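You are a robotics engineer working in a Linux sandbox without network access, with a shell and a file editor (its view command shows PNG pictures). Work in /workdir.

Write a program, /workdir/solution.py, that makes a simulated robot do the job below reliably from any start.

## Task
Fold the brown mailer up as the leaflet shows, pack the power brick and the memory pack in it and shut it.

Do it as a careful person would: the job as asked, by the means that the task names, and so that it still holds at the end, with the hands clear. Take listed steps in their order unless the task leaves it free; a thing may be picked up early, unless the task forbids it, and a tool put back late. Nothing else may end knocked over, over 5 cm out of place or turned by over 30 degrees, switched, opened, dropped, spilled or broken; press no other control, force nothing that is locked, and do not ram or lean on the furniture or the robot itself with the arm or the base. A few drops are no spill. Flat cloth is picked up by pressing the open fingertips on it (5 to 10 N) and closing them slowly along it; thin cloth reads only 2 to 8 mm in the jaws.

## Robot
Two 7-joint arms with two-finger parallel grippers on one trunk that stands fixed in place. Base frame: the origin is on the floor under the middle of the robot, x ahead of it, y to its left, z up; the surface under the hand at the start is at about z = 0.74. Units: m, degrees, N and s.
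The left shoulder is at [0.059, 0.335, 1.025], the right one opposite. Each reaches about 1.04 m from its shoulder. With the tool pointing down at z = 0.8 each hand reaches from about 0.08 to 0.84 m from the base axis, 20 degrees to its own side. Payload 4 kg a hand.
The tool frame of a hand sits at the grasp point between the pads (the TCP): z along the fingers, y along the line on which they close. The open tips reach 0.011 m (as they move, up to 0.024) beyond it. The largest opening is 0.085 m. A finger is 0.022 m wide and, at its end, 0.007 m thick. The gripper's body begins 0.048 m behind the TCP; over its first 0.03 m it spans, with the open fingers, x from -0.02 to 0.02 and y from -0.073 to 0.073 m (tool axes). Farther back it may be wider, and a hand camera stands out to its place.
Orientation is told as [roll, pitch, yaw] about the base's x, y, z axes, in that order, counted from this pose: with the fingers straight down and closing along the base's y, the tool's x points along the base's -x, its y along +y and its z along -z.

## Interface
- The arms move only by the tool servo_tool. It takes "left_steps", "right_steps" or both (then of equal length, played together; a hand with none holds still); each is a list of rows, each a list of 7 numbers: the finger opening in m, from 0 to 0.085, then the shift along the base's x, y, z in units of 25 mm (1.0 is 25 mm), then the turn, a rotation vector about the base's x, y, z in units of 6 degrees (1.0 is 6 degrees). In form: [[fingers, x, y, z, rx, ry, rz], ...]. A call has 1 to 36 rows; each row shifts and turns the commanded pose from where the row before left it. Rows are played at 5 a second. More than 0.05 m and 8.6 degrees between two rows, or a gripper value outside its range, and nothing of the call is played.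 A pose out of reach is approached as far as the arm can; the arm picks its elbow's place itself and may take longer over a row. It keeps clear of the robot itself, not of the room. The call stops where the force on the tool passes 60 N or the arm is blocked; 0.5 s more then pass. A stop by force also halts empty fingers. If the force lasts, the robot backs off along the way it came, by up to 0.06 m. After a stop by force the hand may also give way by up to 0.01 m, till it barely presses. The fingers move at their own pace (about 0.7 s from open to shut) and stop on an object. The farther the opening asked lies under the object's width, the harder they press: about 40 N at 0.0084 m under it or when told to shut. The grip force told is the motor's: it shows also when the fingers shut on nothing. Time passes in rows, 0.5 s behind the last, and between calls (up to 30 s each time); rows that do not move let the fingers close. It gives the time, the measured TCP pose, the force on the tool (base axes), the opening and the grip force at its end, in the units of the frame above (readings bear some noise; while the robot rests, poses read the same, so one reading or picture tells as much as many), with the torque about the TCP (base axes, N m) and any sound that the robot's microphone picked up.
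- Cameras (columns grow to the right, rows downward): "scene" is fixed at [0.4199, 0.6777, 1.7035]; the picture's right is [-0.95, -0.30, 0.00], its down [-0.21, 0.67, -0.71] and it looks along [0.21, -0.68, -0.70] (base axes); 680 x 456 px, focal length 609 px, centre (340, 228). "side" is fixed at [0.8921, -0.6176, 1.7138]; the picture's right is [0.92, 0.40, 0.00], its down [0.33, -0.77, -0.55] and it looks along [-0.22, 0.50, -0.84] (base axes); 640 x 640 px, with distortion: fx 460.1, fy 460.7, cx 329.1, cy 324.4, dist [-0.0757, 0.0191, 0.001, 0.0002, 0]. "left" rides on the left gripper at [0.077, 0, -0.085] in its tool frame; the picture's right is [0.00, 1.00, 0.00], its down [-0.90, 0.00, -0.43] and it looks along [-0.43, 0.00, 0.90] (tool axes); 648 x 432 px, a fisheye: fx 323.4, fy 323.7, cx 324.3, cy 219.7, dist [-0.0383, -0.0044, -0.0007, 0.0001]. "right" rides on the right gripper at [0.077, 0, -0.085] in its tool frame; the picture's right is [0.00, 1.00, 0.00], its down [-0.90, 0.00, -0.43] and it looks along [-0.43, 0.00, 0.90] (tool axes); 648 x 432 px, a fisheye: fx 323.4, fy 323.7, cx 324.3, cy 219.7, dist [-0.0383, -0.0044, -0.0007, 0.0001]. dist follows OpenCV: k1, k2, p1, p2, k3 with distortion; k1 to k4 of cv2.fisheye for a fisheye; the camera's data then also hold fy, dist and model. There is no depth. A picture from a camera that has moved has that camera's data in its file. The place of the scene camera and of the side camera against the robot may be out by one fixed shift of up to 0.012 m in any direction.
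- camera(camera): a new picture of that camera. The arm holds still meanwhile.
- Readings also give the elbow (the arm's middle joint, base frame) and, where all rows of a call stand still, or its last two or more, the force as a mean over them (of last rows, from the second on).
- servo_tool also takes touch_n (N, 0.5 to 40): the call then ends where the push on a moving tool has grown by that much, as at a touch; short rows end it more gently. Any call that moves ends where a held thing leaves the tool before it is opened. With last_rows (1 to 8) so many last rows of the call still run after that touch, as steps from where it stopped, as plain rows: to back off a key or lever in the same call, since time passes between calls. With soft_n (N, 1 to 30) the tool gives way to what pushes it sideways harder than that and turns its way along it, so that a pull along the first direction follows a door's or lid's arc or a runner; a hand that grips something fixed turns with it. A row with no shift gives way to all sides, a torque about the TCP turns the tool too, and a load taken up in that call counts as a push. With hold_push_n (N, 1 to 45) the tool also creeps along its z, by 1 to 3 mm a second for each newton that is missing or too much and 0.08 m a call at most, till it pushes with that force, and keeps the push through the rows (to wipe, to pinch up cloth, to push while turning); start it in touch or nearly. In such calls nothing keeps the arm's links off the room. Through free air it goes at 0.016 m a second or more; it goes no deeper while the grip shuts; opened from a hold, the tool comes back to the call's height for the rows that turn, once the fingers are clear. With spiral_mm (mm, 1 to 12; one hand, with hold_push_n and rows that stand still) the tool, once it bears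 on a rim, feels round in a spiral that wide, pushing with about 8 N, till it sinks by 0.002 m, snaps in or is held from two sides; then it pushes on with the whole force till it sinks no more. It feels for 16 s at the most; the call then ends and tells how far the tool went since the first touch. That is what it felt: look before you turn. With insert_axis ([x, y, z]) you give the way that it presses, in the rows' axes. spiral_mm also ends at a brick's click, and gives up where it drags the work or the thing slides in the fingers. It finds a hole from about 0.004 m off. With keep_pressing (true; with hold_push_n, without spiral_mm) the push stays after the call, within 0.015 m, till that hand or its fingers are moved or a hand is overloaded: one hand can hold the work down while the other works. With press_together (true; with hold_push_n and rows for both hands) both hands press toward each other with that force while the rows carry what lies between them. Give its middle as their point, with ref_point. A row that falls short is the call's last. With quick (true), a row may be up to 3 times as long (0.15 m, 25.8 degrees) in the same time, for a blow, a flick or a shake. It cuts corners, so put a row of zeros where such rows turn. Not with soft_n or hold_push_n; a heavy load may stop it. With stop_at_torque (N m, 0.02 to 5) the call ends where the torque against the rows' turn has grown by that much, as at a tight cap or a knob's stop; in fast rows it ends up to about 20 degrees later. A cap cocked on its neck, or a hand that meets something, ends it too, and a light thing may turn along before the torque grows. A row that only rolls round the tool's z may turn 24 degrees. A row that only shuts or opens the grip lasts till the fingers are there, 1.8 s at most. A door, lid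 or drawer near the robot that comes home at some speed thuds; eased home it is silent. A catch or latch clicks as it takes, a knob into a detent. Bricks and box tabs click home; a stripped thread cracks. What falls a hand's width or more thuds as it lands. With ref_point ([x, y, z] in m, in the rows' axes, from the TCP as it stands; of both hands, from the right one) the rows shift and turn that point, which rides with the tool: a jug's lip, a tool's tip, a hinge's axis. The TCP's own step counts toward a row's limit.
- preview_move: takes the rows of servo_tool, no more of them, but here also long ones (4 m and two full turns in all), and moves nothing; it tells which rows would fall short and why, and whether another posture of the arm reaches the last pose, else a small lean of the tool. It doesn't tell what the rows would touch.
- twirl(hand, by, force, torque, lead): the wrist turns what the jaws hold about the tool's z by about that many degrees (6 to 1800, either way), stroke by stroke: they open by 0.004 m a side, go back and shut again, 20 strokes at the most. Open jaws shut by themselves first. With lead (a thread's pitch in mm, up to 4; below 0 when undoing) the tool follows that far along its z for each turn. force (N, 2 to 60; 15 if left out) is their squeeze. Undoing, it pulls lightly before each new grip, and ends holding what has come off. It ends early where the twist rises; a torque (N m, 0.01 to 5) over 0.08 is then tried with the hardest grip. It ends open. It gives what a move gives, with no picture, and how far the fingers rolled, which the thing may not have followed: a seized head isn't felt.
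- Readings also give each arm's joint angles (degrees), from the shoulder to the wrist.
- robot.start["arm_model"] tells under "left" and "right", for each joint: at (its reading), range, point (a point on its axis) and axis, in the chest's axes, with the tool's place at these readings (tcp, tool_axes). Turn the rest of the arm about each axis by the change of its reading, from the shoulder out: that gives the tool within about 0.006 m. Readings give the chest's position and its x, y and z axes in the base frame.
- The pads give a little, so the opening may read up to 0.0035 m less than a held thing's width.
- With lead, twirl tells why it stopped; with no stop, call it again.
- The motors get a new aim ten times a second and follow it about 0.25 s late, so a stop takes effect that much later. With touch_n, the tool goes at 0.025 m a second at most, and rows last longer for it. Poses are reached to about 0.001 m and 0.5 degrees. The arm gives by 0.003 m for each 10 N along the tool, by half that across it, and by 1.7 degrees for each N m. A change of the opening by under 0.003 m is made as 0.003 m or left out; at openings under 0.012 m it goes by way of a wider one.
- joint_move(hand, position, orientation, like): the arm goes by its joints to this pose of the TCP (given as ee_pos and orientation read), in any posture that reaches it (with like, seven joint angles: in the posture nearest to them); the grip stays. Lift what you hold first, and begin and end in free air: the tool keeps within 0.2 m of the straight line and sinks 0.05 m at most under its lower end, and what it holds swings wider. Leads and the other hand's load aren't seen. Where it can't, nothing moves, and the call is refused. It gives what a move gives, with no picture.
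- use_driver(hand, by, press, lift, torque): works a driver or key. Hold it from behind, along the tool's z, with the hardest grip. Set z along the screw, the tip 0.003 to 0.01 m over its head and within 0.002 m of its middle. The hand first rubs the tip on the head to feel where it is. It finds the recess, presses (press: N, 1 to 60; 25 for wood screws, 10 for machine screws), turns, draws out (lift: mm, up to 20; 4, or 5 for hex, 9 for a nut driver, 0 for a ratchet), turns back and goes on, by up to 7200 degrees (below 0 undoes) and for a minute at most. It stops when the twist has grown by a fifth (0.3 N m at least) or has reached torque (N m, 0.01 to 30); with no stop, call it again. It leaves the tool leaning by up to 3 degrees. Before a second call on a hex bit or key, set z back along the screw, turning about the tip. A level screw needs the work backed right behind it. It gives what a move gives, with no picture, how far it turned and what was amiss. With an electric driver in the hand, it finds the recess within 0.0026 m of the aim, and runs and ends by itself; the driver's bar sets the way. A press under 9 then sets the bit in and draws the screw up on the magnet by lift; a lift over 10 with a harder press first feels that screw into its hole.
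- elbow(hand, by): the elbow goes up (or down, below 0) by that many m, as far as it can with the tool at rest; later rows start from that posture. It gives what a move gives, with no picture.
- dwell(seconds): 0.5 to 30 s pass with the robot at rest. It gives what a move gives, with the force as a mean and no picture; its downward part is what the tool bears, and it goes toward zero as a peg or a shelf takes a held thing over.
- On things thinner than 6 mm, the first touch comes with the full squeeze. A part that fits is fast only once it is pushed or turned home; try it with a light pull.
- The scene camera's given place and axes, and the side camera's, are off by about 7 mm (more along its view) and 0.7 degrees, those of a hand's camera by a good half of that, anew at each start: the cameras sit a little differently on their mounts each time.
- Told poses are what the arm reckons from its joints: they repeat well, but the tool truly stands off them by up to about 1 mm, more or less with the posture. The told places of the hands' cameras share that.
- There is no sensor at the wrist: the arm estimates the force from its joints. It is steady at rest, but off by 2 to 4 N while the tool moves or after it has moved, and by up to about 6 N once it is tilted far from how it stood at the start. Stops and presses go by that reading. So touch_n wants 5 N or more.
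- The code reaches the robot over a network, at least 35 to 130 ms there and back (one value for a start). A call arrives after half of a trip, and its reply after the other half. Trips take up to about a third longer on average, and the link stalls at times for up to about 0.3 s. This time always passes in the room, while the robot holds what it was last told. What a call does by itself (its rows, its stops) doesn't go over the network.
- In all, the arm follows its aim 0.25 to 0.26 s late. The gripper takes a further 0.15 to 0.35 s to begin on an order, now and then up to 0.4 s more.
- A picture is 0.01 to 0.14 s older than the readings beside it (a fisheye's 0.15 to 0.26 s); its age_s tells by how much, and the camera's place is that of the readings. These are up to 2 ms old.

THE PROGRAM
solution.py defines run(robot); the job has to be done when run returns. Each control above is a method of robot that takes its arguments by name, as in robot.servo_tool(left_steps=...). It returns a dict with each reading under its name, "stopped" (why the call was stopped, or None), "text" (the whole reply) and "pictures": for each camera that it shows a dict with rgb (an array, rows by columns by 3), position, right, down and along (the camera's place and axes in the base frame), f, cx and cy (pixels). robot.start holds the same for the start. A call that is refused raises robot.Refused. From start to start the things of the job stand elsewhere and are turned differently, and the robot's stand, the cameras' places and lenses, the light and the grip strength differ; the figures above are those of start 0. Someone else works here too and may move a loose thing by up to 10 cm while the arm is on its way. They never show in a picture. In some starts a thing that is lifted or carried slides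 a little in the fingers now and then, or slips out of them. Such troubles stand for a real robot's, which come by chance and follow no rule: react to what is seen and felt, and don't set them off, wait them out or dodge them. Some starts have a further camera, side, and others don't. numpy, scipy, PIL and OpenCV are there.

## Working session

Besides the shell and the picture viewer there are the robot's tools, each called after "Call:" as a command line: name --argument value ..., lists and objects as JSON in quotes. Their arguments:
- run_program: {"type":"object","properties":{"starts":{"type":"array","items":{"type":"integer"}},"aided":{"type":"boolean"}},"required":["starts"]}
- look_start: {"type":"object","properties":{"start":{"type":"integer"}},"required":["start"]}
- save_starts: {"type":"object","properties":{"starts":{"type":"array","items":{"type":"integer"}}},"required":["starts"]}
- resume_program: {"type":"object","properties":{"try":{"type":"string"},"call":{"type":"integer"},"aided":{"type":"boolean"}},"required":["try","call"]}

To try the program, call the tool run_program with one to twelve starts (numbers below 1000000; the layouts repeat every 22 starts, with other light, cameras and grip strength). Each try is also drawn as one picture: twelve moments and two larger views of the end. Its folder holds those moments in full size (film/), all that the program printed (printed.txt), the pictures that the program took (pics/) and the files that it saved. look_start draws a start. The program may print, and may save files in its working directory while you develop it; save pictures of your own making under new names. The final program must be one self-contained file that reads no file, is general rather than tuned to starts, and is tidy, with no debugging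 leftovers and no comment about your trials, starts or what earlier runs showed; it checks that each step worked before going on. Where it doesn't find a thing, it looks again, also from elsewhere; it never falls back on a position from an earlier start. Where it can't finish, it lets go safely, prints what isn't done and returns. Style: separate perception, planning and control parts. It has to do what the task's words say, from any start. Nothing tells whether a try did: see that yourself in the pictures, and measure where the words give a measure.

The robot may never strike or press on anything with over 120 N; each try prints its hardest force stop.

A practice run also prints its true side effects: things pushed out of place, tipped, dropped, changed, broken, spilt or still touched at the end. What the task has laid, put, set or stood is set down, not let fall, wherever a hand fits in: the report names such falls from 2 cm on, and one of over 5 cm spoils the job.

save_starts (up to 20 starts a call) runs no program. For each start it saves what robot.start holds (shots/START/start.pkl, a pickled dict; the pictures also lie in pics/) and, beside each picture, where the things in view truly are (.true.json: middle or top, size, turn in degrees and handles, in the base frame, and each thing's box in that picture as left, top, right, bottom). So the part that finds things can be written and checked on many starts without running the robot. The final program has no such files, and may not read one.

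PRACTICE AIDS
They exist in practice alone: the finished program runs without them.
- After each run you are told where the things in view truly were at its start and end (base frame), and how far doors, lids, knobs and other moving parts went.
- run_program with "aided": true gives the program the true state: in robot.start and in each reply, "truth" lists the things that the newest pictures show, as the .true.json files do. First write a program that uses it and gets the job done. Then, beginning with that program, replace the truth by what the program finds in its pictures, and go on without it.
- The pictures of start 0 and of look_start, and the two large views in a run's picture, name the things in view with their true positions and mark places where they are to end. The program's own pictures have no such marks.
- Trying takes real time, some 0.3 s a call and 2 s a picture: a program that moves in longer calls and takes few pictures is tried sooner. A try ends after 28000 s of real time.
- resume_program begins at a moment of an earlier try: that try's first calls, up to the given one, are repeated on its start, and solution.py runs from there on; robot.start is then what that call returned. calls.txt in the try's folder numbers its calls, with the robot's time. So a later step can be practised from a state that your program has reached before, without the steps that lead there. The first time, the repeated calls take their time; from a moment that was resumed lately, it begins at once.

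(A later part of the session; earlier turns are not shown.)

Call:
run_program --starts '[24,25,26,27,34,35,36,37]' --aided true

```text
start 24: the program ran to its end; ended at 1174 s after 481 calls; force stops 1, the hardest at 60 N; side effects: none; picture: runs/124_start24/film.png
truly, at the start (base frame, m): brown mailer middle [0.588, 0.089, 0.741], turned -107.0 degrees; power brick middle [0.812, 0.339, 0.752], turned 128.0 degrees; brown mailer inside top [0.591, 0.088, 0.743], turned -107.0 degrees; memory pack middle [0.64, -0.186, 0.749], turned 153.0 degrees; brown mailer right inner wall middle [0.526, -0.114, 0.741], turned to 0.0 degrees (shut 90.0, open 0.0); brown mailer right wall top middle [0.537, -0.079, 0.741], turned to 0.0 degrees (shut 90.0, open 0.0); brown mailer right outer wall middle [0.548, -0.043, 0.741], turned to 0.0 degrees (shut 90.0, open 0.0); brown mailer right back ear middle [0.641, -0.061, 0.741], turned to 0.0 degrees (shut 90.0, open 0.0); brown mailer right front ear middle [0.46, -0.006, 0.741], turned to -0.0 degrees (shut 90.0, open 0.0); brown mailer left front ear middle [0.534, 0.238, 0.741], turned to -0.0 degrees (shut 90.0, open 0.0); brown mailer right lid wing middle [0.735, -0.079, 0.741], turned to 0.0 degrees (shut 90.0, open 0.0); brown mailer front wall middle [0.496, 0.116, 0.741], turned to 0.0 degrees (shut 90.0, open 0.0); brown mailer left outer wall middle [0.627, 0.22, 0.741], turned to 0.0 degrees (shut 90.0, open 0.0); brown mailer left wall top middle [0.638, 0.256, 0.741], turned to 0.0 degrees (shut 90.0, open 0.0); brown mailer left inner wall middle [0.649, 0.291, 0.741], turned to 0.0 degrees (shut 90.0, open 0.0); brown mailer back wall middle [0.679, 0.061, 0.741], turned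 to -0.0 degrees (shut 90.0, open 0.0)
truly, at the end (base frame, m): brown mailer middle [0.573, 0.079, 0.741], turned -79.0 degrees; power brick middle [0.812, 0.339, 0.752], turned 128.0 degrees; brown mailer inside top [0.577, 0.08, 0.743], turned -79.0 degrees; memory pack middle [0.715, -0.329, 0.749], turned 135.0 degrees; brown mailer left lid wing middle [0.642, 0.213, 0.866], turned to 0.6 degrees (shut 90.0, open 0.0); brown mailer left inner wall middle [0.537, 0.258, 0.815], turned to 0.7 degrees (shut 90.0, open 0.0); brown mailer right inner wall middle [0.602, -0.066, 0.828], turned to 53.5 degrees (shut 90.0, open 0.0); brown mailer left wall top middle [0.542, 0.232, 0.789], turned to 0.7 degrees (shut 90.0, open 0.0); brown mailer right wall top middle [0.603, -0.071, 0.793], turned to 3.0 degrees (shut 90.0, open 0.0); brown mailer right lid wing middle [0.689, -0.018, 0.866], turned to 0.0 degrees (shut 90.0, open 0.0); brown mailer tuck flap middle [0.687, 0.102, 0.953], turned to 0.8 degrees (shut 90.0, open 0.0); brown mailer right front ear middle [0.553, -0.029, 0.779], turned to 85.4 degrees (shut 90.0, open 0.0); brown mailer left back ear middle [0.595, 0.187, 0.78], turned to 86.1 degrees (shut 90.0, open 0.0); brown mailer left outer wall middle [0.548, 0.205, 0.764], turned to 42.1 degrees (shut 90.0, open 0.0); brown mailer left front ear middle [0.513, 0.171, 0.779], turned to 85.9 degrees (shut 90.0, open 0.0); brown mailer right outer wall middle [0.598, -0.046, 0.766], turned to 45.7 degrees (shut 90.0, open 0.0)
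truly, parts that move: brown mailer right inner wall turns from 90 (shut) to 0 (open) degrees: 0 at the start, 0 to 100.2 on the way, 53.5 at the end; brown mailer right wall top turns from 90 (shut) to 0 (open) degrees: 0 at the start, -20.9 to 51.9 on the way, 3 at the end; brown mailer right outer wall turns from 90 (shut) to 0 (open) degrees: 0 at the start, 0 to 93.2 on the way, 45.7 at the end; brown mailer right back ear turns from 90 (shut) to 0 (open) degrees: 0 at the start, -1.1 to 147.9 on the way, 85.8 at the end; brown mailer right front ear turns from 90 (shut) to 0 (open) degrees: -0 at the start, -1.9 to 148.8 on the way, 85.4 at the end; brown mailer left front ear turns from 90 (shut) to 0 (open) degrees: -0 at the start, -1.9 to 150 on the way, 85.9 at the end; brown mailer right lid wing turns from 90 (shut) to 0 (open) degrees: 0 at the start, 0 to 0.1 on the way, 0 at the end; brown mailer front wall turns from 90 (shut) to 0 (open) degrees: 0 at the start, 0 to 135.3 on the way, 79 at the end
Trying again: stopped in row 3 (left hand): the force on the tool passed its limit at 60 N (the readings are from after the stop); the commanded pose is now the measured one

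start 25: the program ran to its end; ended at 1381 s after 544 calls; force stops 0; side effects: none; picture: runs/124_start25/film.png
truly, at the start (base frame, m): brown mailer middle [0.614, -0.22, 0.741], turned -21.0 degrees; power brick middle [0.456, 0.141, 0.752], turned 47.0 degrees; brown mailer inside top [0.615, -0.216, 0.743], turned -21.0 degrees; memory pack middle [0.679, -0.468, 0.749], turned -20.0 degrees; brown mailer front wall middle [0.579, -0.308, 0.741], turned to 0.0 degrees (shut 90.0, open 0.0); brown mailer left lid wing middle [0.572, 0.0, 0.741], turned to 0.0 degrees (shut 90.0, open 0.0); brown mailer right front ear middle [0.699, -0.353, 0.741], turned to -0.0 degrees (shut 90.0, open 0.0); brown mailer left back ear middle [0.529, -0.086, 0.741], turned to 0.0 degrees (shut 90.0, open 0.0); brown mailer lid middle [0.682, -0.043, 0.741], turned to -0.0 degrees (shut 90.0, open 0.0); brown mailer left front ear middle [0.461, -0.262, 0.741], turned to -0.0 degrees (shut 90.0, open 0.0); brown mailer tuck flap middle [0.714, 0.041, 0.741], turned to -0.0 degrees (shut 90.0, open 0.0); brown mailer back wall middle [0.648, -0.13, 0.741], turned to -0.0 degrees (shut 90.0, open 0.0); brown mailer left outer wall middle [0.485, -0.17, 0.741], turned to 0.0 degrees (shut 90.0, open 0.0); brown mailer left wall top middle [0.45, -0.157, 0.741], turned to 0.0 degrees (shut 90.0, open 0.0); brown mailer left inner wall middle [0.416, -0.144, 0.741], turned to 0.0 degrees (shut 90.0, open 0.0); brown mailer right outer wall middle [0.742, -0.269, 0.741], turned to 0.0 degrees (shut 90.0, open 0.0)
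truly, at the end (base frame, m): brown mailer middle [0.557, 0.031, 0.741], turned -91.0 degrees; power brick middle [0.566, 0.046, 0.755], turned 180.0 degrees; brown mailer inside top [0.561, 0.031, 0.743], turned -91.0 degrees; memory pack middle [0.565, -0.025, 0.752], turned 1.0 degrees; brown mailer right wall top middle [0.555, -0.069, 0.81], turned to 89.1 degrees (shut 90.0, open 0.0); brown mailer left wall top middle [0.559, 0.131, 0.809], turned to 92.5 degrees (shut 90.0, open 0.0); brown mailer right front ear middle [0.52, -0.068, 0.775], turned to 89.5 degrees (shut 90.0, open 0.0); brown mailer left front ear middle [0.525, 0.132, 0.775], turned to 89.5 degrees (shut 90.0, open 0.0); brown mailer right outer wall middle [0.555, -0.072, 0.776], turned to 89.6 degrees (shut 90.0, open 0.0); brown mailer right lid wing middle [0.556, -0.06, 0.782], turned to 92.0 degrees (shut 90.0, open 0.0); brown mailer left outer wall middle [0.559, 0.135, 0.776], turned to 89.6 degrees (shut 90.0, open 0.0); brown mailer left lid wing middle [0.56, 0.122, 0.782], turned to 92.1 degrees (shut 90.0, open 0.0); brown mailer right inner wall middle [0.555, -0.065, 0.776], turned to 90.2 degrees (shut 90.0, open 0.0); brown mailer left inner wall middle [0.559, 0.127, 0.776], turned to 86.9 degrees (shut 90.0, open 0.0); brown mailer right back ear middle [0.588, -0.07, 0.774], turned to 89.6 degrees (shut 90.0, open 0.0); brown mailer left back ear middle [0.593, 0.13, 0.774], turned to 89.6 degrees (shut 90.0, open 0.0)
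truly, parts that move: brown mailer front wall turns from 90 (shut) to 0 (open) degrees: 0 at the start, 0 to 135.5 on the way, 89.2 at the end; brown mailer left lid wing turns from 90 (shut) to 0 (open) degrees: 0 at the start, -1 to 158.6 on the way, 92.1 at the end; brown mailer right front ear turns from 90 (shut) to 0 (open) degrees: -0 at the start, -2.3 to 146.4 on the way, 89.5 at the end; brown mailer left back ear turns from 90 (shut) to 0 (open) degrees: 0 at the start, -3.6 to 153.4 on the way, 89.6 at the end; brown mailer lid turns from 90 (shut) to 0 (open) degrees: -0 at the start, -3.1 to 91.1 on the way, 91.1 at the end; brown mailer left front ear turns from 90 (shut) to 0 (open) degrees: -0 at the start, -2.3 to 148.8 on the way, 89.5 at the end; brown mailer tuck flap turns from 90 (shut) to 0 (open) degrees: -0 at the start, -0 to 119 on the way, 88.5 at the end; brown mailer back wall turns from 90 (shut) to 0 (open) degrees: -0 at the start, -0 to 137 on the way, 91.1 at the end

start 26: the program ran to its end; ended at 1514 s after 617 calls; force stops 0; side effects: none; picture: runs/124_start26/film.png
truly, at the start (base frame, m): brown mailer middle [0.569, 0.202, 0.741], turned 179.0 degrees; power brick middle [0.679, 0.453, 0.752], turned 41.0 degrees; brown mailer inside top [0.569, 0.198, 0.743], turned 179.0 degrees; memory pack middle [0.586, -0.292, 0.749], turned 71.0 degrees; brown mailer right lid wing middle [0.448, 0.014, 0.741], turned to 0.0 degrees (shut 90.0, open 0.0); brown mailer right front ear middle [0.444, 0.299, 0.741], turned to -0.0 degrees (shut 90.0, open 0.0); brown mailer front wall middle [0.571, 0.297, 0.741], turned to 0.0 degrees (shut 90.0, open 0.0); brown mailer tuck flap middle [0.563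, -0.078, 0.741], turned to -0.0 degrees (shut 90.0, open 0.0); brown mailer lid middle [0.565, 0.012, 0.741], turned to -0.0 degrees (shut 90.0, open 0.0); brown mailer right back ear middle [0.44, 0.11, 0.741], turned to 0.0 degrees (shut 90.0, open 0.0); brown mailer right outer wall middle [0.432, 0.205, 0.741], turned to 0.0 degrees (shut 90.0, open 0.0); brown mailer right wall top middle [0.394, 0.206, 0.741], turned to 0.0 degrees (shut 90.0, open 0.0); brown mailer back wall middle [0.567, 0.106, 0.741], turned to -0.0 degrees (shut 90.0, open 0.0); brown mailer left front ear middle [0.699, 0.293, 0.741], turned to -0.0 degrees (shut 90.0, open 0.0); brown mailer right inner wall middle [0.357, 0.206, 0.741], turned to 0.0 degrees (shut 90.0, open 0.0); brown mailer left lid wing middle [0.682, 0.009, 0.741], turned to 0.0 degrees (shut 90.0, open 0.0)
truly, at the end (base frame, m): brown mailer middle [0.55, 0.035, 0.741], turned -91.0 degrees; power brick middle [0.556, 0.051, 0.755], turned 179.0 degrees; brown mailer inside top [0.554, 0.035, 0.743], turned -91.0 degrees; brown mailer right wall top middle [0.549, -0.065, 0.81], turned to 89.6 degrees (shut 90.0, open 0.0); brown mailer left wall top middle [0.551, 0.136, 0.809], turned to 92.5 degrees (shut 90.0, open 0.0); brown mailer right front ear middle [0.515, -0.064, 0.775], turned to 89.5 degrees (shut 90.0, open 0.0); brown mailer left front ear middle [0.517, 0.136, 0.775], turned to 89.5 degrees (shut 90.0, open 0.0); brown mailer right outer wall middle [0.549, -0.068, 0.776], turned to 89.6 degrees (shut 90.0, open 0.0); brown mailer right lid wing middle [0.55, -0.056, 0.782], turned to 91.6 degrees (shut 90.0, open 0.0); brown mailer left outer wall middle [0.551, 0.139, 0.776], turned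 to 89.6 degrees (shut 90.0, open 0.0); brown mailer right inner wall middle [0.549, -0.061, 0.776], turned to 89.8 degrees (shut 90.0, open 0.0); brown mailer left lid wing middle [0.552, 0.127, 0.782], turned to 91.9 degrees (shut 90.0, open 0.0); brown mailer left inner wall middle [0.551, 0.132, 0.776], turned to 86.9 degrees (shut 90.0, open 0.0); brown mailer right back ear middle [0.582, -0.065, 0.774], turned to 89.6 degrees (shut 90.0, open 0.0); brown mailer left back ear middle [0.584, 0.135, 0.774], turned to 89.6 degrees (shut 90.0, open 0.0); brown mailer lid middle [0.55, 0.035, 0.807], turned to 91.1 degrees (shut 90.0, open 0.0)
truly, parts that move: brown mailer right lid wing turns from 90 (shut) to 0 (open) degrees: 0 at the start, 0 to 157.3 on the way, 91.6 at the end; brown mailer right front ear turns from 90 (shut) to 0 (open) degrees: -0 at the start, -1.9 to 146.4 on the way, 89.5 at the end; brown mailer front wall turns from 90 (shut) to 0 (open) degrees: 0 at the start, 0 to 135.3 on the way, 89.2 at the end; brown mailer tuck flap turns from 90 (shut) to 0 (open) degrees: -0 at the start, -0 to 117.7 on the way, 88.6 at the end; brown mailer lid turns from 90 (shut) to 0 (open) degrees: -0 at the start, -2.5 to 91.1 on the way, 91.1 at the end; brown mailer right back ear turns from 90 (shut) to 0 (open) degrees: 0 at the start, -1.1 to 147.8 on the way, 89.6 at the end; brown mailer right outer wall turns from 90 (shut) to 0 (open) degrees: 0 at the start, 0 to 93.2 on the way, 89.6 at the end; brown mailer right wall top turns from 90 (shut) to 0 (open) degrees: 0 at the start, 0 to 101.3 on the way, 89.6 at the end

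start 27: the program ran to its end; ended at 1588 s after 633 calls; force stops 2, the hardest at 64 N; side effects: none; picture: runs/124_start27/film.png
truly, at the start (base frame, m): brown mailer middle [0.536, -0.106, 0.741], turned -113.0 degrees; power brick middle [0.656, 0.335, 0.752], turned -118.0 degrees; brown mailer inside top [0.54, -0.108, 0.743], turned -113.0 degrees; memory pack middle [0.634, -0.406, 0.749], turned 152.0 degrees; brown mailer right outer wall middle [0.483, -0.233, 0.741], turned to 0.0 degrees (shut 90.0, open 0.0); brown mailer right wall top middle [0.468, -0.268, 0.741], turned to 0.0 degrees (shut 90.0, open 0.0); brown mailer right inner wall middle [0.454, -0.301, 0.741], turned to 0.0 degrees (shut 90.0, open 0.0); brown mailer right back ear middle [0.574, -0.26, 0.741], turned to 0.0 degrees (shut 90.0, open 0.0); brown mailer left front ear middle [0.498, 0.048, 0.741], turned to -0.0 degrees (shut 90.0, open 0.0); brown mailer right front ear middle [0.4, -0.188, 0.741], turned to -0.0 degrees (shut 90.0, open 0.0); brown mailer left inner wall middle [0.618, 0.089, 0.741], turned to 0.0 degrees (shut 90.0, open 0.0); brown mailer left wall top middle [0.603, 0.055, 0.741], turned to 0.0 degrees (shut 90.0, open 0.0); brown mailer left outer wall middle [0.589, 0.021, 0.741], turned to 0.0 degrees (shut 90.0, open 0.0); brown mailer back wall middle [0.624, -0.143, 0.741], turned to -0.0 degrees (shut 90.0, open 0.0); brown mailer front wall middle [0.448, -0.069, 0.741], turned to 0.0 degrees (shut 90.0, open 0.0); brown mailer right lid wing middle [0.666, -0.288, 0.741], turned to 0.0 degrees (shut 90.0, open 0.0)
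truly, at the end (base frame, m): brown mailer middle [0.561, 0.038, 0.741], turned -91.0 degrees; power brick middle [0.569, 0.053, 0.755], turned -1.0 degrees; brown mailer inside top [0.565, 0.038, 0.743], turned -91.0 degrees; memory pack middle [0.572, -0.017, 0.752], turned -176.0 degrees; brown mailer right wall top middle [0.56, -0.062, 0.809], turned to 91.1 degrees (shut 90.0, open 0.0); brown mailer left wall top middle [0.562, 0.139, 0.81], turned to 89.6 degrees (shut 90.0, open 0.0); brown mailer right front ear middle [0.526, -0.061, 0.775], turned to 89.5 degrees (shut 90.0, open 0.0); brown mailer left front ear middle [0.528, 0.139, 0.775], turned to 89.5 degrees (shut 90.0, open 0.0); brown mailer right outer wall middle [0.56, -0.065, 0.776], turned to 89.6 degrees (shut 90.0, open 0.0); brown mailer right lid wing middle [0.561, -0.054, 0.782], turned to 90.0 degrees (shut 90.0, open 0.0); brown mailer left outer wall middle [0.562, 0.142, 0.776], turned to 89.6 degrees (shut 90.0, open 0.0); brown mailer right inner wall middle [0.56, -0.058, 0.776], turned to 88.3 degrees (shut 90.0, open 0.0); brown mailer left lid wing middle [0.563, 0.129, 0.782], turned to 93.5 degrees (shut 90.0, open 0.0); brown mailer left inner wall middle [0.562, 0.135, 0.776], turned to 89.8 degrees (shut 90.0, open 0.0); brown mailer right back ear middle [0.593, -0.062, 0.774], turned to 89.6 degrees (shut 90.0, open 0.0); brown mailer left back ear middle [0.596, 0.138, 0.774], turned to 89.6 degrees (shut 90.0, open 0.0)
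truly, parts that move: brown mailer right outer wall turns from 90 (shut) to 0 (open) degrees: 0 at the start, 0 to 93.3 on the way, 89.6 at the end; brown mailer right wall top turns from 90 (shut) to 0 (open) degrees: 0 at the start, 0 to 98.5 on the way, 91.1 at the end; brown mailer right inner wall turns from 90 (shut) to 0 (open) degrees: 0 at the start, 0 to 110 on the way, 88.3 at the end; brown mailer right back ear turns from 90 (shut) to 0 (open) degrees: 0 at the start, -1.1 to 145.9 on the way, 89.6 at the end; brown mailer left front ear turns from 90 (shut) to 0 (open) degrees: -0 at the start, -2.3 to 149.4 on the way, 89.5 at the end; brown mailer right front ear turns from 90 (shut) to 0 (open) degrees: -0 at the start, -2.3 to 147.1 on the way, 89.5 at the end; brown mailer left inner wall turns from 90 (shut) to 0 (open) degrees: 0 at the start, 0 to 130.7 on the way, 89.8 at the end; brown mailer left wall top turns from 90 (shut) to 0 (open) degrees: 0 at the start, -8.2 to 99.4 on the way, 89.6 at the end
Trying again: the right hand does not hold what it should
Trying again: stopped in row 4 (right hand): the force on the tool passed its limit at 60 N (the readings are from after the stop); the commanded pose is now the measured one
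Trying again: stopped in row 5 (left hand): the force on the tool passed its limit at 64 N (the readings are from after the stop); the commanded pose is now the measured one

start 34: the program ran to its end; ended at 1324 s after 524 calls; force stops 1, the hardest at 60 N; side effects: none; picture: runs/124_start34/film.png
truly, at the start (base frame, m): brown mailer middle [0.523, 0.04, 0.741], turned -88.0 degrees; power brick middle [0.686, 0.352, 0.752], turned -131.0 degrees; brown mailer inside top [0.527, 0.04, 0.743], turned -88.0 degrees; memory pack middle [0.709, -0.197, 0.749], turned -4.0 degrees; brown mailer right inner wall middle [0.53, -0.172, 0.741], turned to 0.0 degrees (shut 90.0, open 0.0); brown mailer right wall top middle [0.529, -0.135, 0.741], turned to 0.0 degrees (shut 90.0, open 0.0); brown mailer right outer wall middle [0.528, -0.098, 0.741], turned to 0.0 degrees (shut 90.0, open 0.0); brown mailer right front ear middle [0.433, -0.091, 0.741], turned to -0.0 degrees (shut 90.0, open 0.0); brown mailer left inner wall middle [0.517, 0.251, 0.741], turned to 0.0 degrees (shut 90.0, open 0.0); brown mailer left wall top middle [0.518, 0.215, 0.741], turned to 0.0 degrees (shut 90.0, open 0.0); brown mailer left outer wall middle [0.519, 0.177, 0.741], turned to 0.0 degrees (shut 90.0, open 0.0); brown mailer right back ear middle [0.621, -0.085, 0.741], turned to 0.0 degrees (shut 90.0, open 0.0); brown mailer left front ear middle [0.425, 0.164, 0.741], turned to -0.0 degrees (shut 90.0, open 0.0); brown mailer left back ear middle [0.614, 0.17, 0.741], turned to 0.0 degrees (shut 90.0, open 0.0); brown mailer right lid wing middle [0.717, -0.072, 0.741], turned to 0.0 degrees (shut 90.0, open 0.0); brown mailer front wall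 middle [0.428, 0.037, 0.741], turned to 0.0 degrees (shut 90.0, open 0.0)
truly, at the end (base frame, m): brown mailer middle [0.554, 0.035, 0.741], turned -89.0 degrees; power brick middle [0.559, 0.051, 0.755], turned 1.0 degrees; brown mailer inside top [0.558, 0.035, 0.743], turned -89.0 degrees; memory pack middle [0.567, -0.018, 0.752], turned -174.0 degrees; brown mailer right wall top middle [0.555, -0.065, 0.81], turned to 84.4 degrees (shut 90.0, open 0.0); brown mailer left wall top middle [0.553, 0.135, 0.809], turned to 92.9 degrees (shut 90.0, open 0.0); brown mailer right front ear middle [0.521, -0.065, 0.775], turned to 89.5 degrees (shut 90.0, open 0.0); brown mailer left front ear middle [0.519, 0.135, 0.775], turned to 89.5 degrees (shut 90.0, open 0.0); brown mailer right outer wall middle [0.555, -0.068, 0.776], turned to 89.6 degrees (shut 90.0, open 0.0); brown mailer right lid wing middle [0.556, -0.057, 0.782], turned to 90.7 degrees (shut 90.0, open 0.0); brown mailer left outer wall middle [0.553, 0.139, 0.776], turned to 89.6 degrees (shut 90.0, open 0.0); brown mailer left lid wing middle [0.554, 0.127, 0.782], turned to 89.5 degrees (shut 90.0, open 0.0); brown mailer right inner wall middle [0.555, -0.061, 0.777], turned to 94.9 degrees (shut 90.0, open 0.0); brown mailer left inner wall middle [0.553, 0.131, 0.776], turned to 86.5 degrees (shut 90.0, open 0.0); brown mailer right back ear middle [0.589, -0.065, 0.774], turned to 89.6 degrees (shut 90.0, open 0.0); brown mailer left back ear middle [0.586, 0.136, 0.774], turned to 89.6 degrees (shut 90.0, open 0.0)
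truly, parts that move: brown mailer right inner wall turns from 90 (shut) to 0 (open) degrees: 0 at the start, 0 to 109.9 on the way, 94.9 at the end; brown mailer right wall top turns from 90 (shut) to 0 (open) degrees: 0 at the start, 0 to 91.7 on the way, 84.4 at the end; brown mailer right outer wall turns from 90 (shut) to 0 (open) degrees: 0 at the start, 0 to 93.4 on the way, 89.6 at the end; brown mailer right front ear turns from 90 (shut) to 0 (open) degrees: -0 at the start, -1.4 to 150.1 on the way, 89.5 at the end; brown mailer left inner wall turns from 90 (shut) to 0 (open) degrees: 0 at the start, 0 to 106.3 on the way, 86.5 at the end; brown mailer left wall top turns from 90 (shut) to 0 (open) degrees: 0 at the start, 0 to 99.1 on the way, 92.9 at the end; brown mailer left outer wall turns from 90 (shut) to 0 (open) degrees: 0 at the start, -0.1 to 90.4 on the way, 89.6 at the end; brown mailer right back ear turns from 90 (shut) to 0 (open) degrees: 0 at the start, -1.1 to 146.9 on the way, 89.6 at the end
Trying again: stopped in row 4 (right hand): the force on the tool passed its limit at 60 N (the readings are from after the stop); the commanded pose is now the measured one

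start 35: the program ran to its end; ended at 1178 s after 495 calls; force stops 2, the hardest at 60 N; side effects: none; picture: runs/124_start35/film.png
truly, at the start (base frame, m): brown mailer middle [0.566, 0.066, 0.741], turned -131.0 degrees; power brick middle [0.646, 0.382, 0.752], turned -108.0 degrees; brown mailer inside top [0.569, 0.064, 0.743], turned -131.0 degrees; memory pack middle [0.813, -0.275, 0.749], turned -63.0 degrees; brown mailer right back ear middle [0.553, -0.092, 0.741], turned to 0.0 degrees (shut 90.0, open 0.0); brown mailer right lid wing middle [0.632, -0.147, 0.741], turned to 0.0 degrees (shut 90.0, open 0.0); brown mailer left front ear middle [0.579, 0.224, 0.741], turned to -0.0 degrees (shut 90.0, open 0.0); brown mailer right inner wall middle [0.427, -0.093, 0.741], turned to 0.0 degrees (shut 90.0, open 0.0); brown mailer right wall top middle [0.451, -0.065, 0.741], turned to 0.0 degrees (shut 90.0, open 0.0); brown mailer right outer wall middle [0.476, -0.037, 0.741], turned to 0.0 degrees (shut 90.0, open 0.0); brown mailer front wall middle [0.494, 0.129, 0.741], turned to 0.0 degrees (shut 90.0, open 0.0); brown mailer left outer wall middle [0.657, 0.17, 0.741], turned to 0.0 degrees (shut 90.0, open 0.0); brown mailer back wall middle [0.638, 0.003, 0.741], turned to -0.0 degrees (shut 90.0, open 0.0); brown mailer left wall top middle [0.681, 0.198, 0.741], turned to 0.0 degrees (shut 90.0, open 0.0); brown mailer lid middle [0.709, -0.058, 0.741], turned to -0.0 degrees (shut 90.0, open 0.0); brown mailer right front ear middle [0.411, 0.032, 0.741], turned to -0.0 degrees (shut 90.0, open 0.0)
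truly, at the end (base frame, m): brown mailer middle [0.558, 0.035, 0.741], turned -86.0 degrees; power brick middle [0.775, 0.361, 0.752], turned 47.0 degrees; brown mailer inside top [0.562, 0.035, 0.743], turned -86.0 degrees; memory pack middle [0.813, -0.275, 0.749], turned -63.0 degrees; brown mailer right inner wall middle [0.567, -0.102, 0.826], turned to 55.8 degrees (shut 90.0, open 0.0); brown mailer left inner wall middle [0.546, 0.217, 0.815], turned to 0.8 degrees (shut 90.0, open 0.0); brown mailer right lid wing middle [0.662, -0.076, 0.865], turned to 0.1 degrees (shut 90.0, open 0.0); brown mailer left lid wing middle [0.647, 0.158, 0.865], turned to -1.0 degrees (shut 90.0, open 0.0); brown mailer right wall top middle [0.568, -0.117, 0.794], turned to 17.5 degrees (shut 90.0, open 0.0); brown mailer left wall top middle [0.547, 0.191, 0.789], turned to 0.8 degrees (shut 90.0, open 0.0); brown mailer right front ear middle [0.523, -0.071, 0.779], turned to 83.6 degrees (shut 90.0, open 0.0); brown mailer tuck flap middle [0.679, 0.042, 0.951], turned to 0.7 degrees (shut 90.0, open 0.0); brown mailer right outer wall middle [0.566, -0.092, 0.766], turned to 46.3 degrees (shut 90.0, open 0.0); brown mailer right back ear middle [0.608, -0.066, 0.78], turned to 81.8 degrees (shut 90.0, open 0.0); brown mailer left front ear middle [0.51, 0.134, 0.779], turned to 85.3 degrees (shut 90.0, open 0.0); brown mailer left outer wall middle [0.549, 0.163, 0.764], turned to 42.1 degrees (shut 90.0, open 0.0)
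truly, parts that move: brown mailer right back ear turns from 90 (shut) to 0 (open) degrees: 0 at the start, -1.1 to 147.3 on the way, 81.8 at the end; brown mailer right lid wing turns from 90 (shut) to 0 (open) degrees: 0 at the start, 0 to 0.1 on the way, 0.1 at the end; brown mailer left front ear turns from 90 (shut) to 0 (open) degrees: -0 at the start, -0.4 to 149.3 on the way, 85.3 at the end; brown mailer right inner wall turns from 90 (shut) to 0 (open) degrees: 0 at the start, 0 to 94.8 on the way, 55.8 at the end; brown mailer right wall top turns from 90 (shut) to 0 (open) degrees: 0 at the start, -14.1 to 98.5 on the way, 17.5 at the end; brown mailer right outer wall turns from 90 (shut) to 0 (open) degrees: 0 at the start, 0 to 93.5 on the way, 46.3 at the end; brown mailer front wall turns from 90 (shut) to 0 (open) degrees: 0 at the start, 0 to 134.3 on the way, 78.1 at the end; brown mailer left outer wall turns from 90 (shut) to 0 (open) degrees: 0 at the start, -0.1 to 84.7 on the way, 42.1 at the end
Trying again: stopped in row 3 (left hand): the force on the tool passed its limit at 60 N (the readings are from after the stop); the commanded pose is now the measured one
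Trying again: stopped in row 4 (left hand): the force on the tool passed its limit at 60 N (the readings are from after the stop); the commanded pose is now the measured one

start 36: the program ran to its end; ended at 1148 s after 479 calls; force stops 1, the hardest at 60 N; side effects: none; picture: runs/124_start36/film.png
truly, at the start (base frame, m): brown mailer middle [0.557, 0.087, 0.741], turned -69.0 degrees; power brick middle [0.634, 0.39, 0.752], turned -59.0 degrees; brown mailer inside top [0.561, 0.088, 0.743], turned -69.0 degrees; memory pack middle [0.699, -0.349, 0.749], turned 80.0 degrees; brown mailer right front ear middle [0.516, -0.067, 0.741], turned to -0.0 degrees (shut 90.0, open 0.0); brown mailer right wall top middle [0.621, -0.076, 0.741], turned to 0.0 degrees (shut 90.0, open 0.0); brown mailer right outer wall middle [0.607, -0.041, 0.741], turned to 0.0 degrees (shut 90.0, open 0.0); brown mailer right inner wall middle [0.634, -0.11, 0.741], turned to 0.0 degrees (shut 90.0, open 0.0); brown mailer left inner wall middle [0.479, 0.284, 0.741], turned to 0.0 degrees (shut 90.0, open 0.0); brown mailer left wall top middle [0.493, 0.249, 0.741], turned to 0.0 degrees (shut 90.0, open 0.0); brown mailer left outer wall middle [0.507, 0.215, 0.741], turned to 0.0 degrees (shut 90.0, open 0.0); brown mailer front wall middle [0.468, 0.052, 0.741], turned to 0.0 degrees (shut 90.0, open 0.0); brown mailer left front ear middle [0.423, 0.171, 0.741], turned to -0.0 degrees (shut 90.0, open 0.0); brown mailer right back ear middle [0.691, 0.002, 0.741], turned to 0.0 degrees (shut 90.0, open 0.0); brown mailer left back ear middle [0.598, 0.24, 0.741], turned to 0.0 degrees (shut 90.0, open 0.0); brown mailer back wall middle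 [0.646, 0.122, 0.741], turned to -0.0 degrees (shut 90.0, open 0.0)
truly, at the end (base frame, m): brown mailer middle [0.572, 0.076, 0.741], turned -78.0 degrees; power brick middle [0.726, 0.425, 0.752], turned 53.0 degrees; brown mailer inside top [0.576, 0.077, 0.743], turned -78.0 degrees; memory pack middle [0.699, -0.349, 0.749], turned 80.0 degrees; brown mailer left lid wing middle [0.639, 0.211, 0.866], turned to 0.7 degrees (shut 90.0, open 0.0); brown mailer left inner wall middle [0.534, 0.255, 0.815], turned to 0.7 degrees (shut 90.0, open 0.0); brown mailer right inner wall middle [0.604, -0.069, 0.824], turned to 54.9 degrees (shut 90.0, open 0.0); brown mailer left wall top middle [0.539, 0.229, 0.79], turned to 0.7 degrees (shut 90.0, open 0.0); brown mailer right wall top middle [0.605, -0.077, 0.789], turned to 11.4 degrees (shut 90.0, open 0.0); brown mailer right lid wing middle [0.689, -0.019, 0.866], turned to 0.0 degrees (shut 90.0, open 0.0); brown mailer tuck flap middle [0.686, 0.101, 0.953], turned to 0.8 degrees (shut 90.0, open 0.0); brown mailer right front ear middle [0.554, -0.033, 0.779], turned to 83.1 degrees (shut 90.0, open 0.0); brown mailer left back ear middle [0.593, 0.185, 0.78], turned to 84.8 degrees (shut 90.0, open 0.0); brown mailer left outer wall middle [0.545, 0.202, 0.764], turned to 42.1 degrees (shut 90.0, open 0.0); brown mailer left front ear middle [0.511, 0.167, 0.779], turned to 86.3 degrees (shut 90.0, open 0.0); brown mailer right outer wall middle [0.6, -0.05, 0.764], turned to 41.1 degrees (shut 90.0, open 0.0)
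truly, parts that move: brown mailer right front ear turns from 90 (shut) to 0 (open) degrees: -0 at the start, -1.9 to 147.7 on the way, 83.1 at the end; brown mailer right wall top turns from 90 (shut) to 0 (open) degrees: 0 at the start, -5.5 to 51.8 on the way, 11.4 at the end; brown mailer right outer wall turns from 90 (shut) to 0 (open) degrees: 0 at the start, 0 to 93.3 on the way, 41.1 at the end; brown mailer right inner wall turns from 90 (shut) to 0 (open) degrees: 0 at the start, 0 to 101.4 on the way, 54.9 at the end; brown mailer left inner wall turns from 90 (shut) to 0 (open) degrees: 0 at the start, 0 to 5.9 on the way, 0.7 at the end; brown mailer left wall top turns from 90 (shut) to 0 (open) degrees: 0 at the start, 0 to 6.6 on the way, 0.7 at the end; brown mailer left outer wall turns from 90 (shut) to 0 (open) degrees: 0 at the start, -0.1 to 86.1 on the way, 42.1 at the end; brown mailer front wall turns from 90 (shut) to 0 (open) degrees: 0 at the start, 0 to 135.3 on the way, 78.4 at the end
Trying again: stopped in row 4 (left hand): the force on the tool passed its limit at 60 N (the readings are from after the stop); the commanded pose is now the measured one

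start 37: the program ran to its end; ended at 1446 s after 613 calls; force stops 0; side effects: none; picture: runs/124_start37/film.png
truly, at the start (base frame, m): brown mailer middle [0.519, 0.09, 0.741], turned -60.0 degrees; power brick middle [0.772, 0.35, 0.752], turned -64.0 degrees; brown mailer inside top [0.522, 0.092, 0.743], turned -60.0 degrees; memory pack middle [0.74, -0.161, 0.749], turned 113.0 degrees; brown mailer right front ear middle [0.501, -0.067, 0.741], turned to -0.0 degrees (shut 90.0, open 0.0); brown mailer right inner wall middle [0.624, -0.093, 0.741], turned to 0.0 degrees (shut 90.0, open 0.0); brown mailer right wall top middle [0.606, -0.061, 0.741], turned to 0.0 degrees (shut 90.0, open 0.0); brown mailer right outer wall middle [0.587, -0.029, 0.741], turned to 0.0 degrees (shut 90.0, open 0.0); brown mailer left inner wall middle [0.413, 0.274, 0.741], turned to 0.0 degrees (shut 90.0, open 0.0); brown mailer left wall top middle [0.432, 0.242, 0.741], turned to 0.0 degrees (shut 90.0, open 0.0); brown mailer left outer wall middle [0.45, 0.21, 0.741], turned to 0.0 degrees (shut 90.0, open 0.0); brown mailer left back ear middle [0.537, 0.248, 0.741], turned to 0.0 degrees (shut 90.0, open 0.0); brown mailer front wall middle [0.436, 0.043, 0.741], turned to 0.0 degrees (shut 90.0, open 0.0); brown mailer left front ear middle [0.374, 0.154, 0.741], turned to -0.0 degrees (shut 90.0, open 0.0); brown mailer left lid wing middle [0.625, 0.287, 0.741], turned to 0.0 degrees (shut 90.0, open 0.0); brown mailer right back ear middle [0.664, 0.027, 0.741], turned to 0.0 degrees (shut 90.0, open 0.0)
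truly, at the end (base frame, m): brown mailer middle [0.558, 0.114, 0.741], turned -93.0 degrees; power brick middle [0.744, 0.393, 0.752], turned 49.0 degrees; brown mailer inside top [0.562, 0.114, 0.743], turned -93.0 degrees; memory pack middle [0.714, -0.275, 0.749], turned 140.0 degrees; brown mailer left lid wing middle [0.628, 0.228, 0.87], turned to -0.4 degrees (shut 90.0, open 0.0); brown mailer left inner wall middle [0.565, 0.262, 0.824], turned to 50.3 degrees (shut 90.0, open 0.0); brown mailer right lid wing middle [0.616, -0.006, 0.87], turned to -0.0 degrees (shut 90.0, open 0.0); brown mailer tuck flap middle [0.623, 0.111, 0.96], turned to 0.7 degrees (shut 90.0, open 0.0); brown mailer left wall top middle [0.566, 0.271, 0.789], turned to 17.5 degrees (shut 90.0, open 0.0); brown mailer left front ear middle [0.529, 0.217, 0.774], turned to 87.1 degrees (shut 90.0, open 0.0); brown mailer right wall top middle [0.553, 0.014, 0.81], turned to 86.7 degrees (shut 90.0, open 0.0); brown mailer left outer wall middle [0.564, 0.243, 0.764], turned to 41.0 degrees (shut 90.0, open 0.0); brown mailer lid middle [0.621, 0.111, 0.869], turned to -0.3 degrees (shut 90.0, open 0.0); brown mailer left back ear middle [0.597, 0.212, 0.775], turned to 90.1 degrees (shut 90.0, open 0.0); brown mailer right front ear middle [0.519, 0.016, 0.774], turned to 89.5 degrees (shut 90.0, open 0.0); brown mailer right outer wall middle [0.553, 0.011, 0.776], turned to 89.6 degrees (shut 90.0, open 0.0)
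truly, parts that move: brown mailer right front ear turns from 90 (shut) to 0 (open) degrees: -0 at the start, -2.9 to 144.1 on the way, 89.5 at the end; brown mailer right inner wall turns from 90 (shut) to 0 (open) degrees: 0 at the start, 0 to 119.5 on the way, 92.7 at the end; brown mailer right wall top turns from 90 (shut) to 0 (open) degrees: 0 at the start, 0 to 89.1 on the way, 86.7 at the end; brown mailer right outer wall turns from 90 (shut) to 0 (open) degrees: 0 at the start, 0 to 93.2 on the way, 89.6 at the end; brown mailer left inner wall turns from 90 (shut) to 0 (open) degrees: 0 at the start, 0 to 87.6 on the way, 50.3 at the end; brown mailer left wall top turns from 90 (shut) to 0 (open) degrees: 0 at the start, -3.4 to 104.7 on the way, 17.5 at the end; brown mailer left outer wall turns from 90 (shut) to 0 (open) degrees: 0 at the start, -0.1 to 90.3 on the way, 41 at the end; brown mailer left back ear turns from 90 (shut) to 0 (open) degrees: 0 at the start, -3.6 to 156.2 on the way, 90.1 at the end
```

```bash
cd /workdir && for d in runs/124_start*; do echo "== $d"; awk '/rolling the side walls/{f=1} /packing the two/{f=0} f' $d/log.txt | grep -A0 -E "^ROLLED|^  look|^>>>|FAILED" | awk '/^  look/{l=$0; next} /^ROLLED/{print $0, l; next} {print}' | sed -E 's/ (LW|RW|lid|flap|LFE|LBE|RFE|RBE)[=+-]-?[0-9]+//g; s/ +look//; s/ q[0-9.]+//; s/\([0-9.,-]+\) //; s/stopped in row.*\((.*) hand\).*limit at ([0-9]+).*/\1 \2N/; s/ROLLED //' | cut -c1-150; done
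```

```text
== runs/124_start24
--
--
right nobrace clicks 0 front=78 back=68 LO=45 RO=52 RT=25 RI=53 ERR [+0.0 +0.2 +0.2] RO-3 RT+18 RI-13
--
right again clicks 0 front=78 back=73 LO=44 RO=42 RT=14 RI=53 ERR [-0.3 -0.7 +0.0] RT+20 RI-19
--
>>> Trying again: left 60N
--
right again clicks 0 front=78 back=74 LO=43 RO=45 RT=9 RI=54 ERR [-0.1 -0.5 +0.4] RT+24 RI-21
--
right again clicks 0 front=79 back=75 LO=42 RO=42 RT=8 RI=53 ERR [-0.3 -0.6 -0.4] RT+24 RI-21
--
right again clicks 0 front=79 back=74 LO=42 RO=44 RT=8 RI=54 ERR [+0.1 -0.5 +0.2] RT+25 RI-22
--
right again clicks 0 front=79 back=75 LO=42 RO=46 RT=3 RI=54 ERR [+0.0 -0.7 +0.4] RT+27 RI-24
--
##### FAILED real 1405s
== runs/124_start25
--
--
right weak clicks 2 front=88 back=87 LO=42 RO=90 RT=90 RI=90 ERR [+0.5 -1.8 -0.2] RT-7 RI+5
--
left early clicks 2 front=88 back=88 LO=50 LT=52 LI=8 RO=90 RT=90 RI=90 ERR [+0.2 -1.3 -0.2] LT-28 LI+34
--
left again clicks 2 front=90 back=88 LO=38 LT=60 LI=8 RO=90 RT=89 RI=90 ERR [+0.8 -1.3 +0.4] LT-33 LI+38
--
left again clicks 2 front=90 back=88 LO=37 LT=49 LI=61 RO=90 RT=89 RI=90 ERR [+0.8 -0.9 +0.2] LI+3
--
left again clicks 4 front=90 back=89 LO=90 LT=93 LI=86 RO=90 RT=89 RI=90 ERR [+0.6 -0.9 -0.1] LT+3 LI+4
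== runs/124_start26
--
--
right early clicks 0 front=79 back=76 LO=44 RO=51 RT=51 RI=10 ERR [+0.5 -0.3 +0.3] RT-31 RI+34
--
right again clicks 0 front=79 back=74 LO=43 RO=37 RT=60 RI=12 ERR [-0.2 -0.2 -0.3] RT-35 RI+38
--
right again clicks 0 front=78 back=75 LO=43 RO=34 RT=60 RI=44 ERR [+0.7 -0.2 -0.2] RT-10 RI+12
--
right again clicks 2 front=88 back=88 LO=43 RO=90 RT=90 RI=89 ERR [+0.6 -0.1 +0.2]
--
left unseated clicks 2 front=88 back=88 LO=90 LT=79 LI=101 RO=90 RT=90 RI=89 ERR [-0.1 -0.4 +0.2] LT+16 LI-41
--
left again clicks 4 front=89 back=89 LO=90 LT=93 LI=86 RO=90 RT=90 RI=90 ERR [-0.3 -0.1 +0.1] LI-27
== runs/124_start27
--
--
right unseated clicks 0 front=89 back=88 LO=36 RO=90 RT=78 RI=101 ERR [+0.5 -1.3 +0.2] RT+4 RI-6
--
right again clicks 2 front=88 back=88 LO=36 RO=90 RT=92 RI=87 ERR [+0.6 -0.8 +0.4] RT-3
--
left late clicks 2 front=88 back=88 LO=51 LT=55 LI=23 RO=90 RT=92 RI=87 ERR [+1.1 -0.5 +0.5] LT-13 LI+28
--
>>> Trying again: right 60N
--
left again clicks 2 front=88 back=88 LO=47 LT=29 LI=41 RO=90 RT=92 RI=88 ERR [+0.3 -1.9 -0.5] LI+5
--
left again clicks 2 front=88 back=89 LO=46 LT=12 LI=43 RO=90 RT=92 RI=88 ERR [+0.0 -1.0 +0.1] LT+9 LI-6
--
>>> Trying again: left 64N
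--
left again clicks 2 front=88 back=89 LO=48 LT=52 LI=38 RO=90 RT=92 RI=88 ERR [-0.4 -0.8 +0.1] LT+9 LI+28 RT-3
--
left again clicks 4 front=89 back=90 LO=90 LT=90 LI=89 RO=90 RT=92 RI=88 ERR [+0.7 -0.8 -0.1] LT+6 RT-3
== runs/124_start34
--
--
right weak clicks 2 front=87 back=87 LO=41 RO=90 RT=85 RI=94 ERR [-1.4 +0.8 -0.2] RT+7 RI-6
--
left late clicks 2 front=88 back=88 LO=50 LT=55 LI=23 RO=90 RT=85 RI=94 ERR [-1.3 +0.7 -0.2] LT-24 LI+29 RT+6 RI-8
--
>>> Trying again: right 60N
--
left again clicks 2 front=88 back=88 LO=51 LT=42 LI=48 RO=90 RT=85 RI=94 ERR [-1.1 +0.4 +0.1] LT-5 LI+10 RT+6 RI-7
--
left again clicks 4 front=89 back=89 LO=90 LT=94 LI=86 RO=90 RT=85 RI=95 ERR [-1.1 +0.8 -0.1] LI+4 RT+6 RI-6
== runs/124_start35
--
--
right late clicks 0 front=78 back=76 LO=41 RO=51 RT=54 RI=23 ERR [-1.2 +1.0 -0.5] RO-3 RT-14 RI+17
--
right again clicks 0 front=78 back=75 LO=41 RO=36 RT=53 RI=38 ERR [-2.3 +0.5 -0.1] RT-7 RI+8
--
>>> Trying again: left 60N
--
right again clicks 0 front=78 back=74 LO=41 RO=41 RT=37 RI=49 ERR [-1.6 +0.1 -0.5] RT+7 RI-5
--
right again clicks 0 front=78 back=75 LO=42 RO=36 RT=29 RI=53 ERR [-1.6 -0.0 -0.4] RT+13 RI-11
--
right again clicks 0 front=78 back=74 LO=42 RO=38 RT=20 RI=55 ERR [-1.7 +0.0 -0.2] RO-3 RT+17 RI-15
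--
>>> Trying again: left 60N
--
right again clicks 0 front=78 back=74 LO=42 RO=46 RT=18 RI=56 ERR [-1.4 +0.1 -0.5] RO-3 RT+19 RI-18
--
##### FAILED real 1419s
== runs/124_start36
--
--
right nobrace clicks 0 front=78 back=68 LO=46 RO=52 RT=25 RI=53 ERR [-0.3 -0.7 -0.2] RT+16 RI-12
--
>>> Trying again: left 60N
--
right again clicks 0 front=77 back=71 LO=44 RO=48 RT=20 RI=53 ERR [+0.2 -0.9 +0.5] RT+18 RI-15
--
right again clicks 0 front=78 back=75 LO=43 RO=41 RT=12 RI=52 ERR [-0.4 -0.9 -0.3] RT+21 RI-19
--
right again clicks 0 front=78 back=76 LO=42 RO=43 RT=12 RI=52 ERR [-0.5 -1.1 -0.3] RT+22 RI-19
--
right again clicks 0 front=79 back=76 LO=42 RO=42 RT=11 RI=53 ERR [-0.3 -0.4 +0.3] RT+22 RI-20
--
right again clicks 0 front=78 back=75 LO=42 RO=41 RT=11 RI=55 ERR [+0.5 -0.9 +0.2] RT+23 RI-20
--
##### FAILED real 1347s
== runs/124_start37
--
--
right weak clicks 0 front=79 back=76 LO=43 RO=52 RT=45 RI=61 ERR [-0.2 -1.4 -0.2] RT+7 RI-9
--
right again clicks 2 front=87 back=88 LO=42 RO=90 RT=88 RI=91 ERR [-0.8 -1.1 -0.1] RT+4 RI-4
--
left early clicks 2 front=88 back=88 LO=50 LT=52 LI=8 RO=90 RT=88 RI=91 ERR [-1.1 -1.3 -0.1] LT-29 LI+32 RT+3 RI-5
--
left again clicks 2 front=90 back=88 LO=39 LT=62 LI=14 RO=90 RT=88 RI=92 ERR [-0.8 -1.7 -0.0] LT-33 LI+35 RT+3 RI-4
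--
left again clicks 2 front=89 back=89 LO=32 LT=51 LI=30 RO=90 RT=87 RI=92 ERR [-0.3 -1.3 +0.6] LT-20 LI+20 RT+3 RI-4
--
left again clicks 2 front=89 back=89 LO=34 LT=41 LI=42 RO=90 RT=87 RI=92 ERR [-0.5 -1.7 +0.4] LT-8 LI+9 RT+3 RI-4
--
--
left again clicks 2 front=90 back=89 LO=41 LT=22 LI=44 RO=90 RT=87 RI=92 ERR [-0.9 -1.1 -0.2] LT+4 RI-4
--
left again clicks 2 front=90 back=89 LO=41 LT=18 LI=50 RO=90 RT=87 RI=93 ERR [-1.2 -0.8 +0.3] LT+10 LI-8 RI-3
--
##### FAILED real 1769s
```

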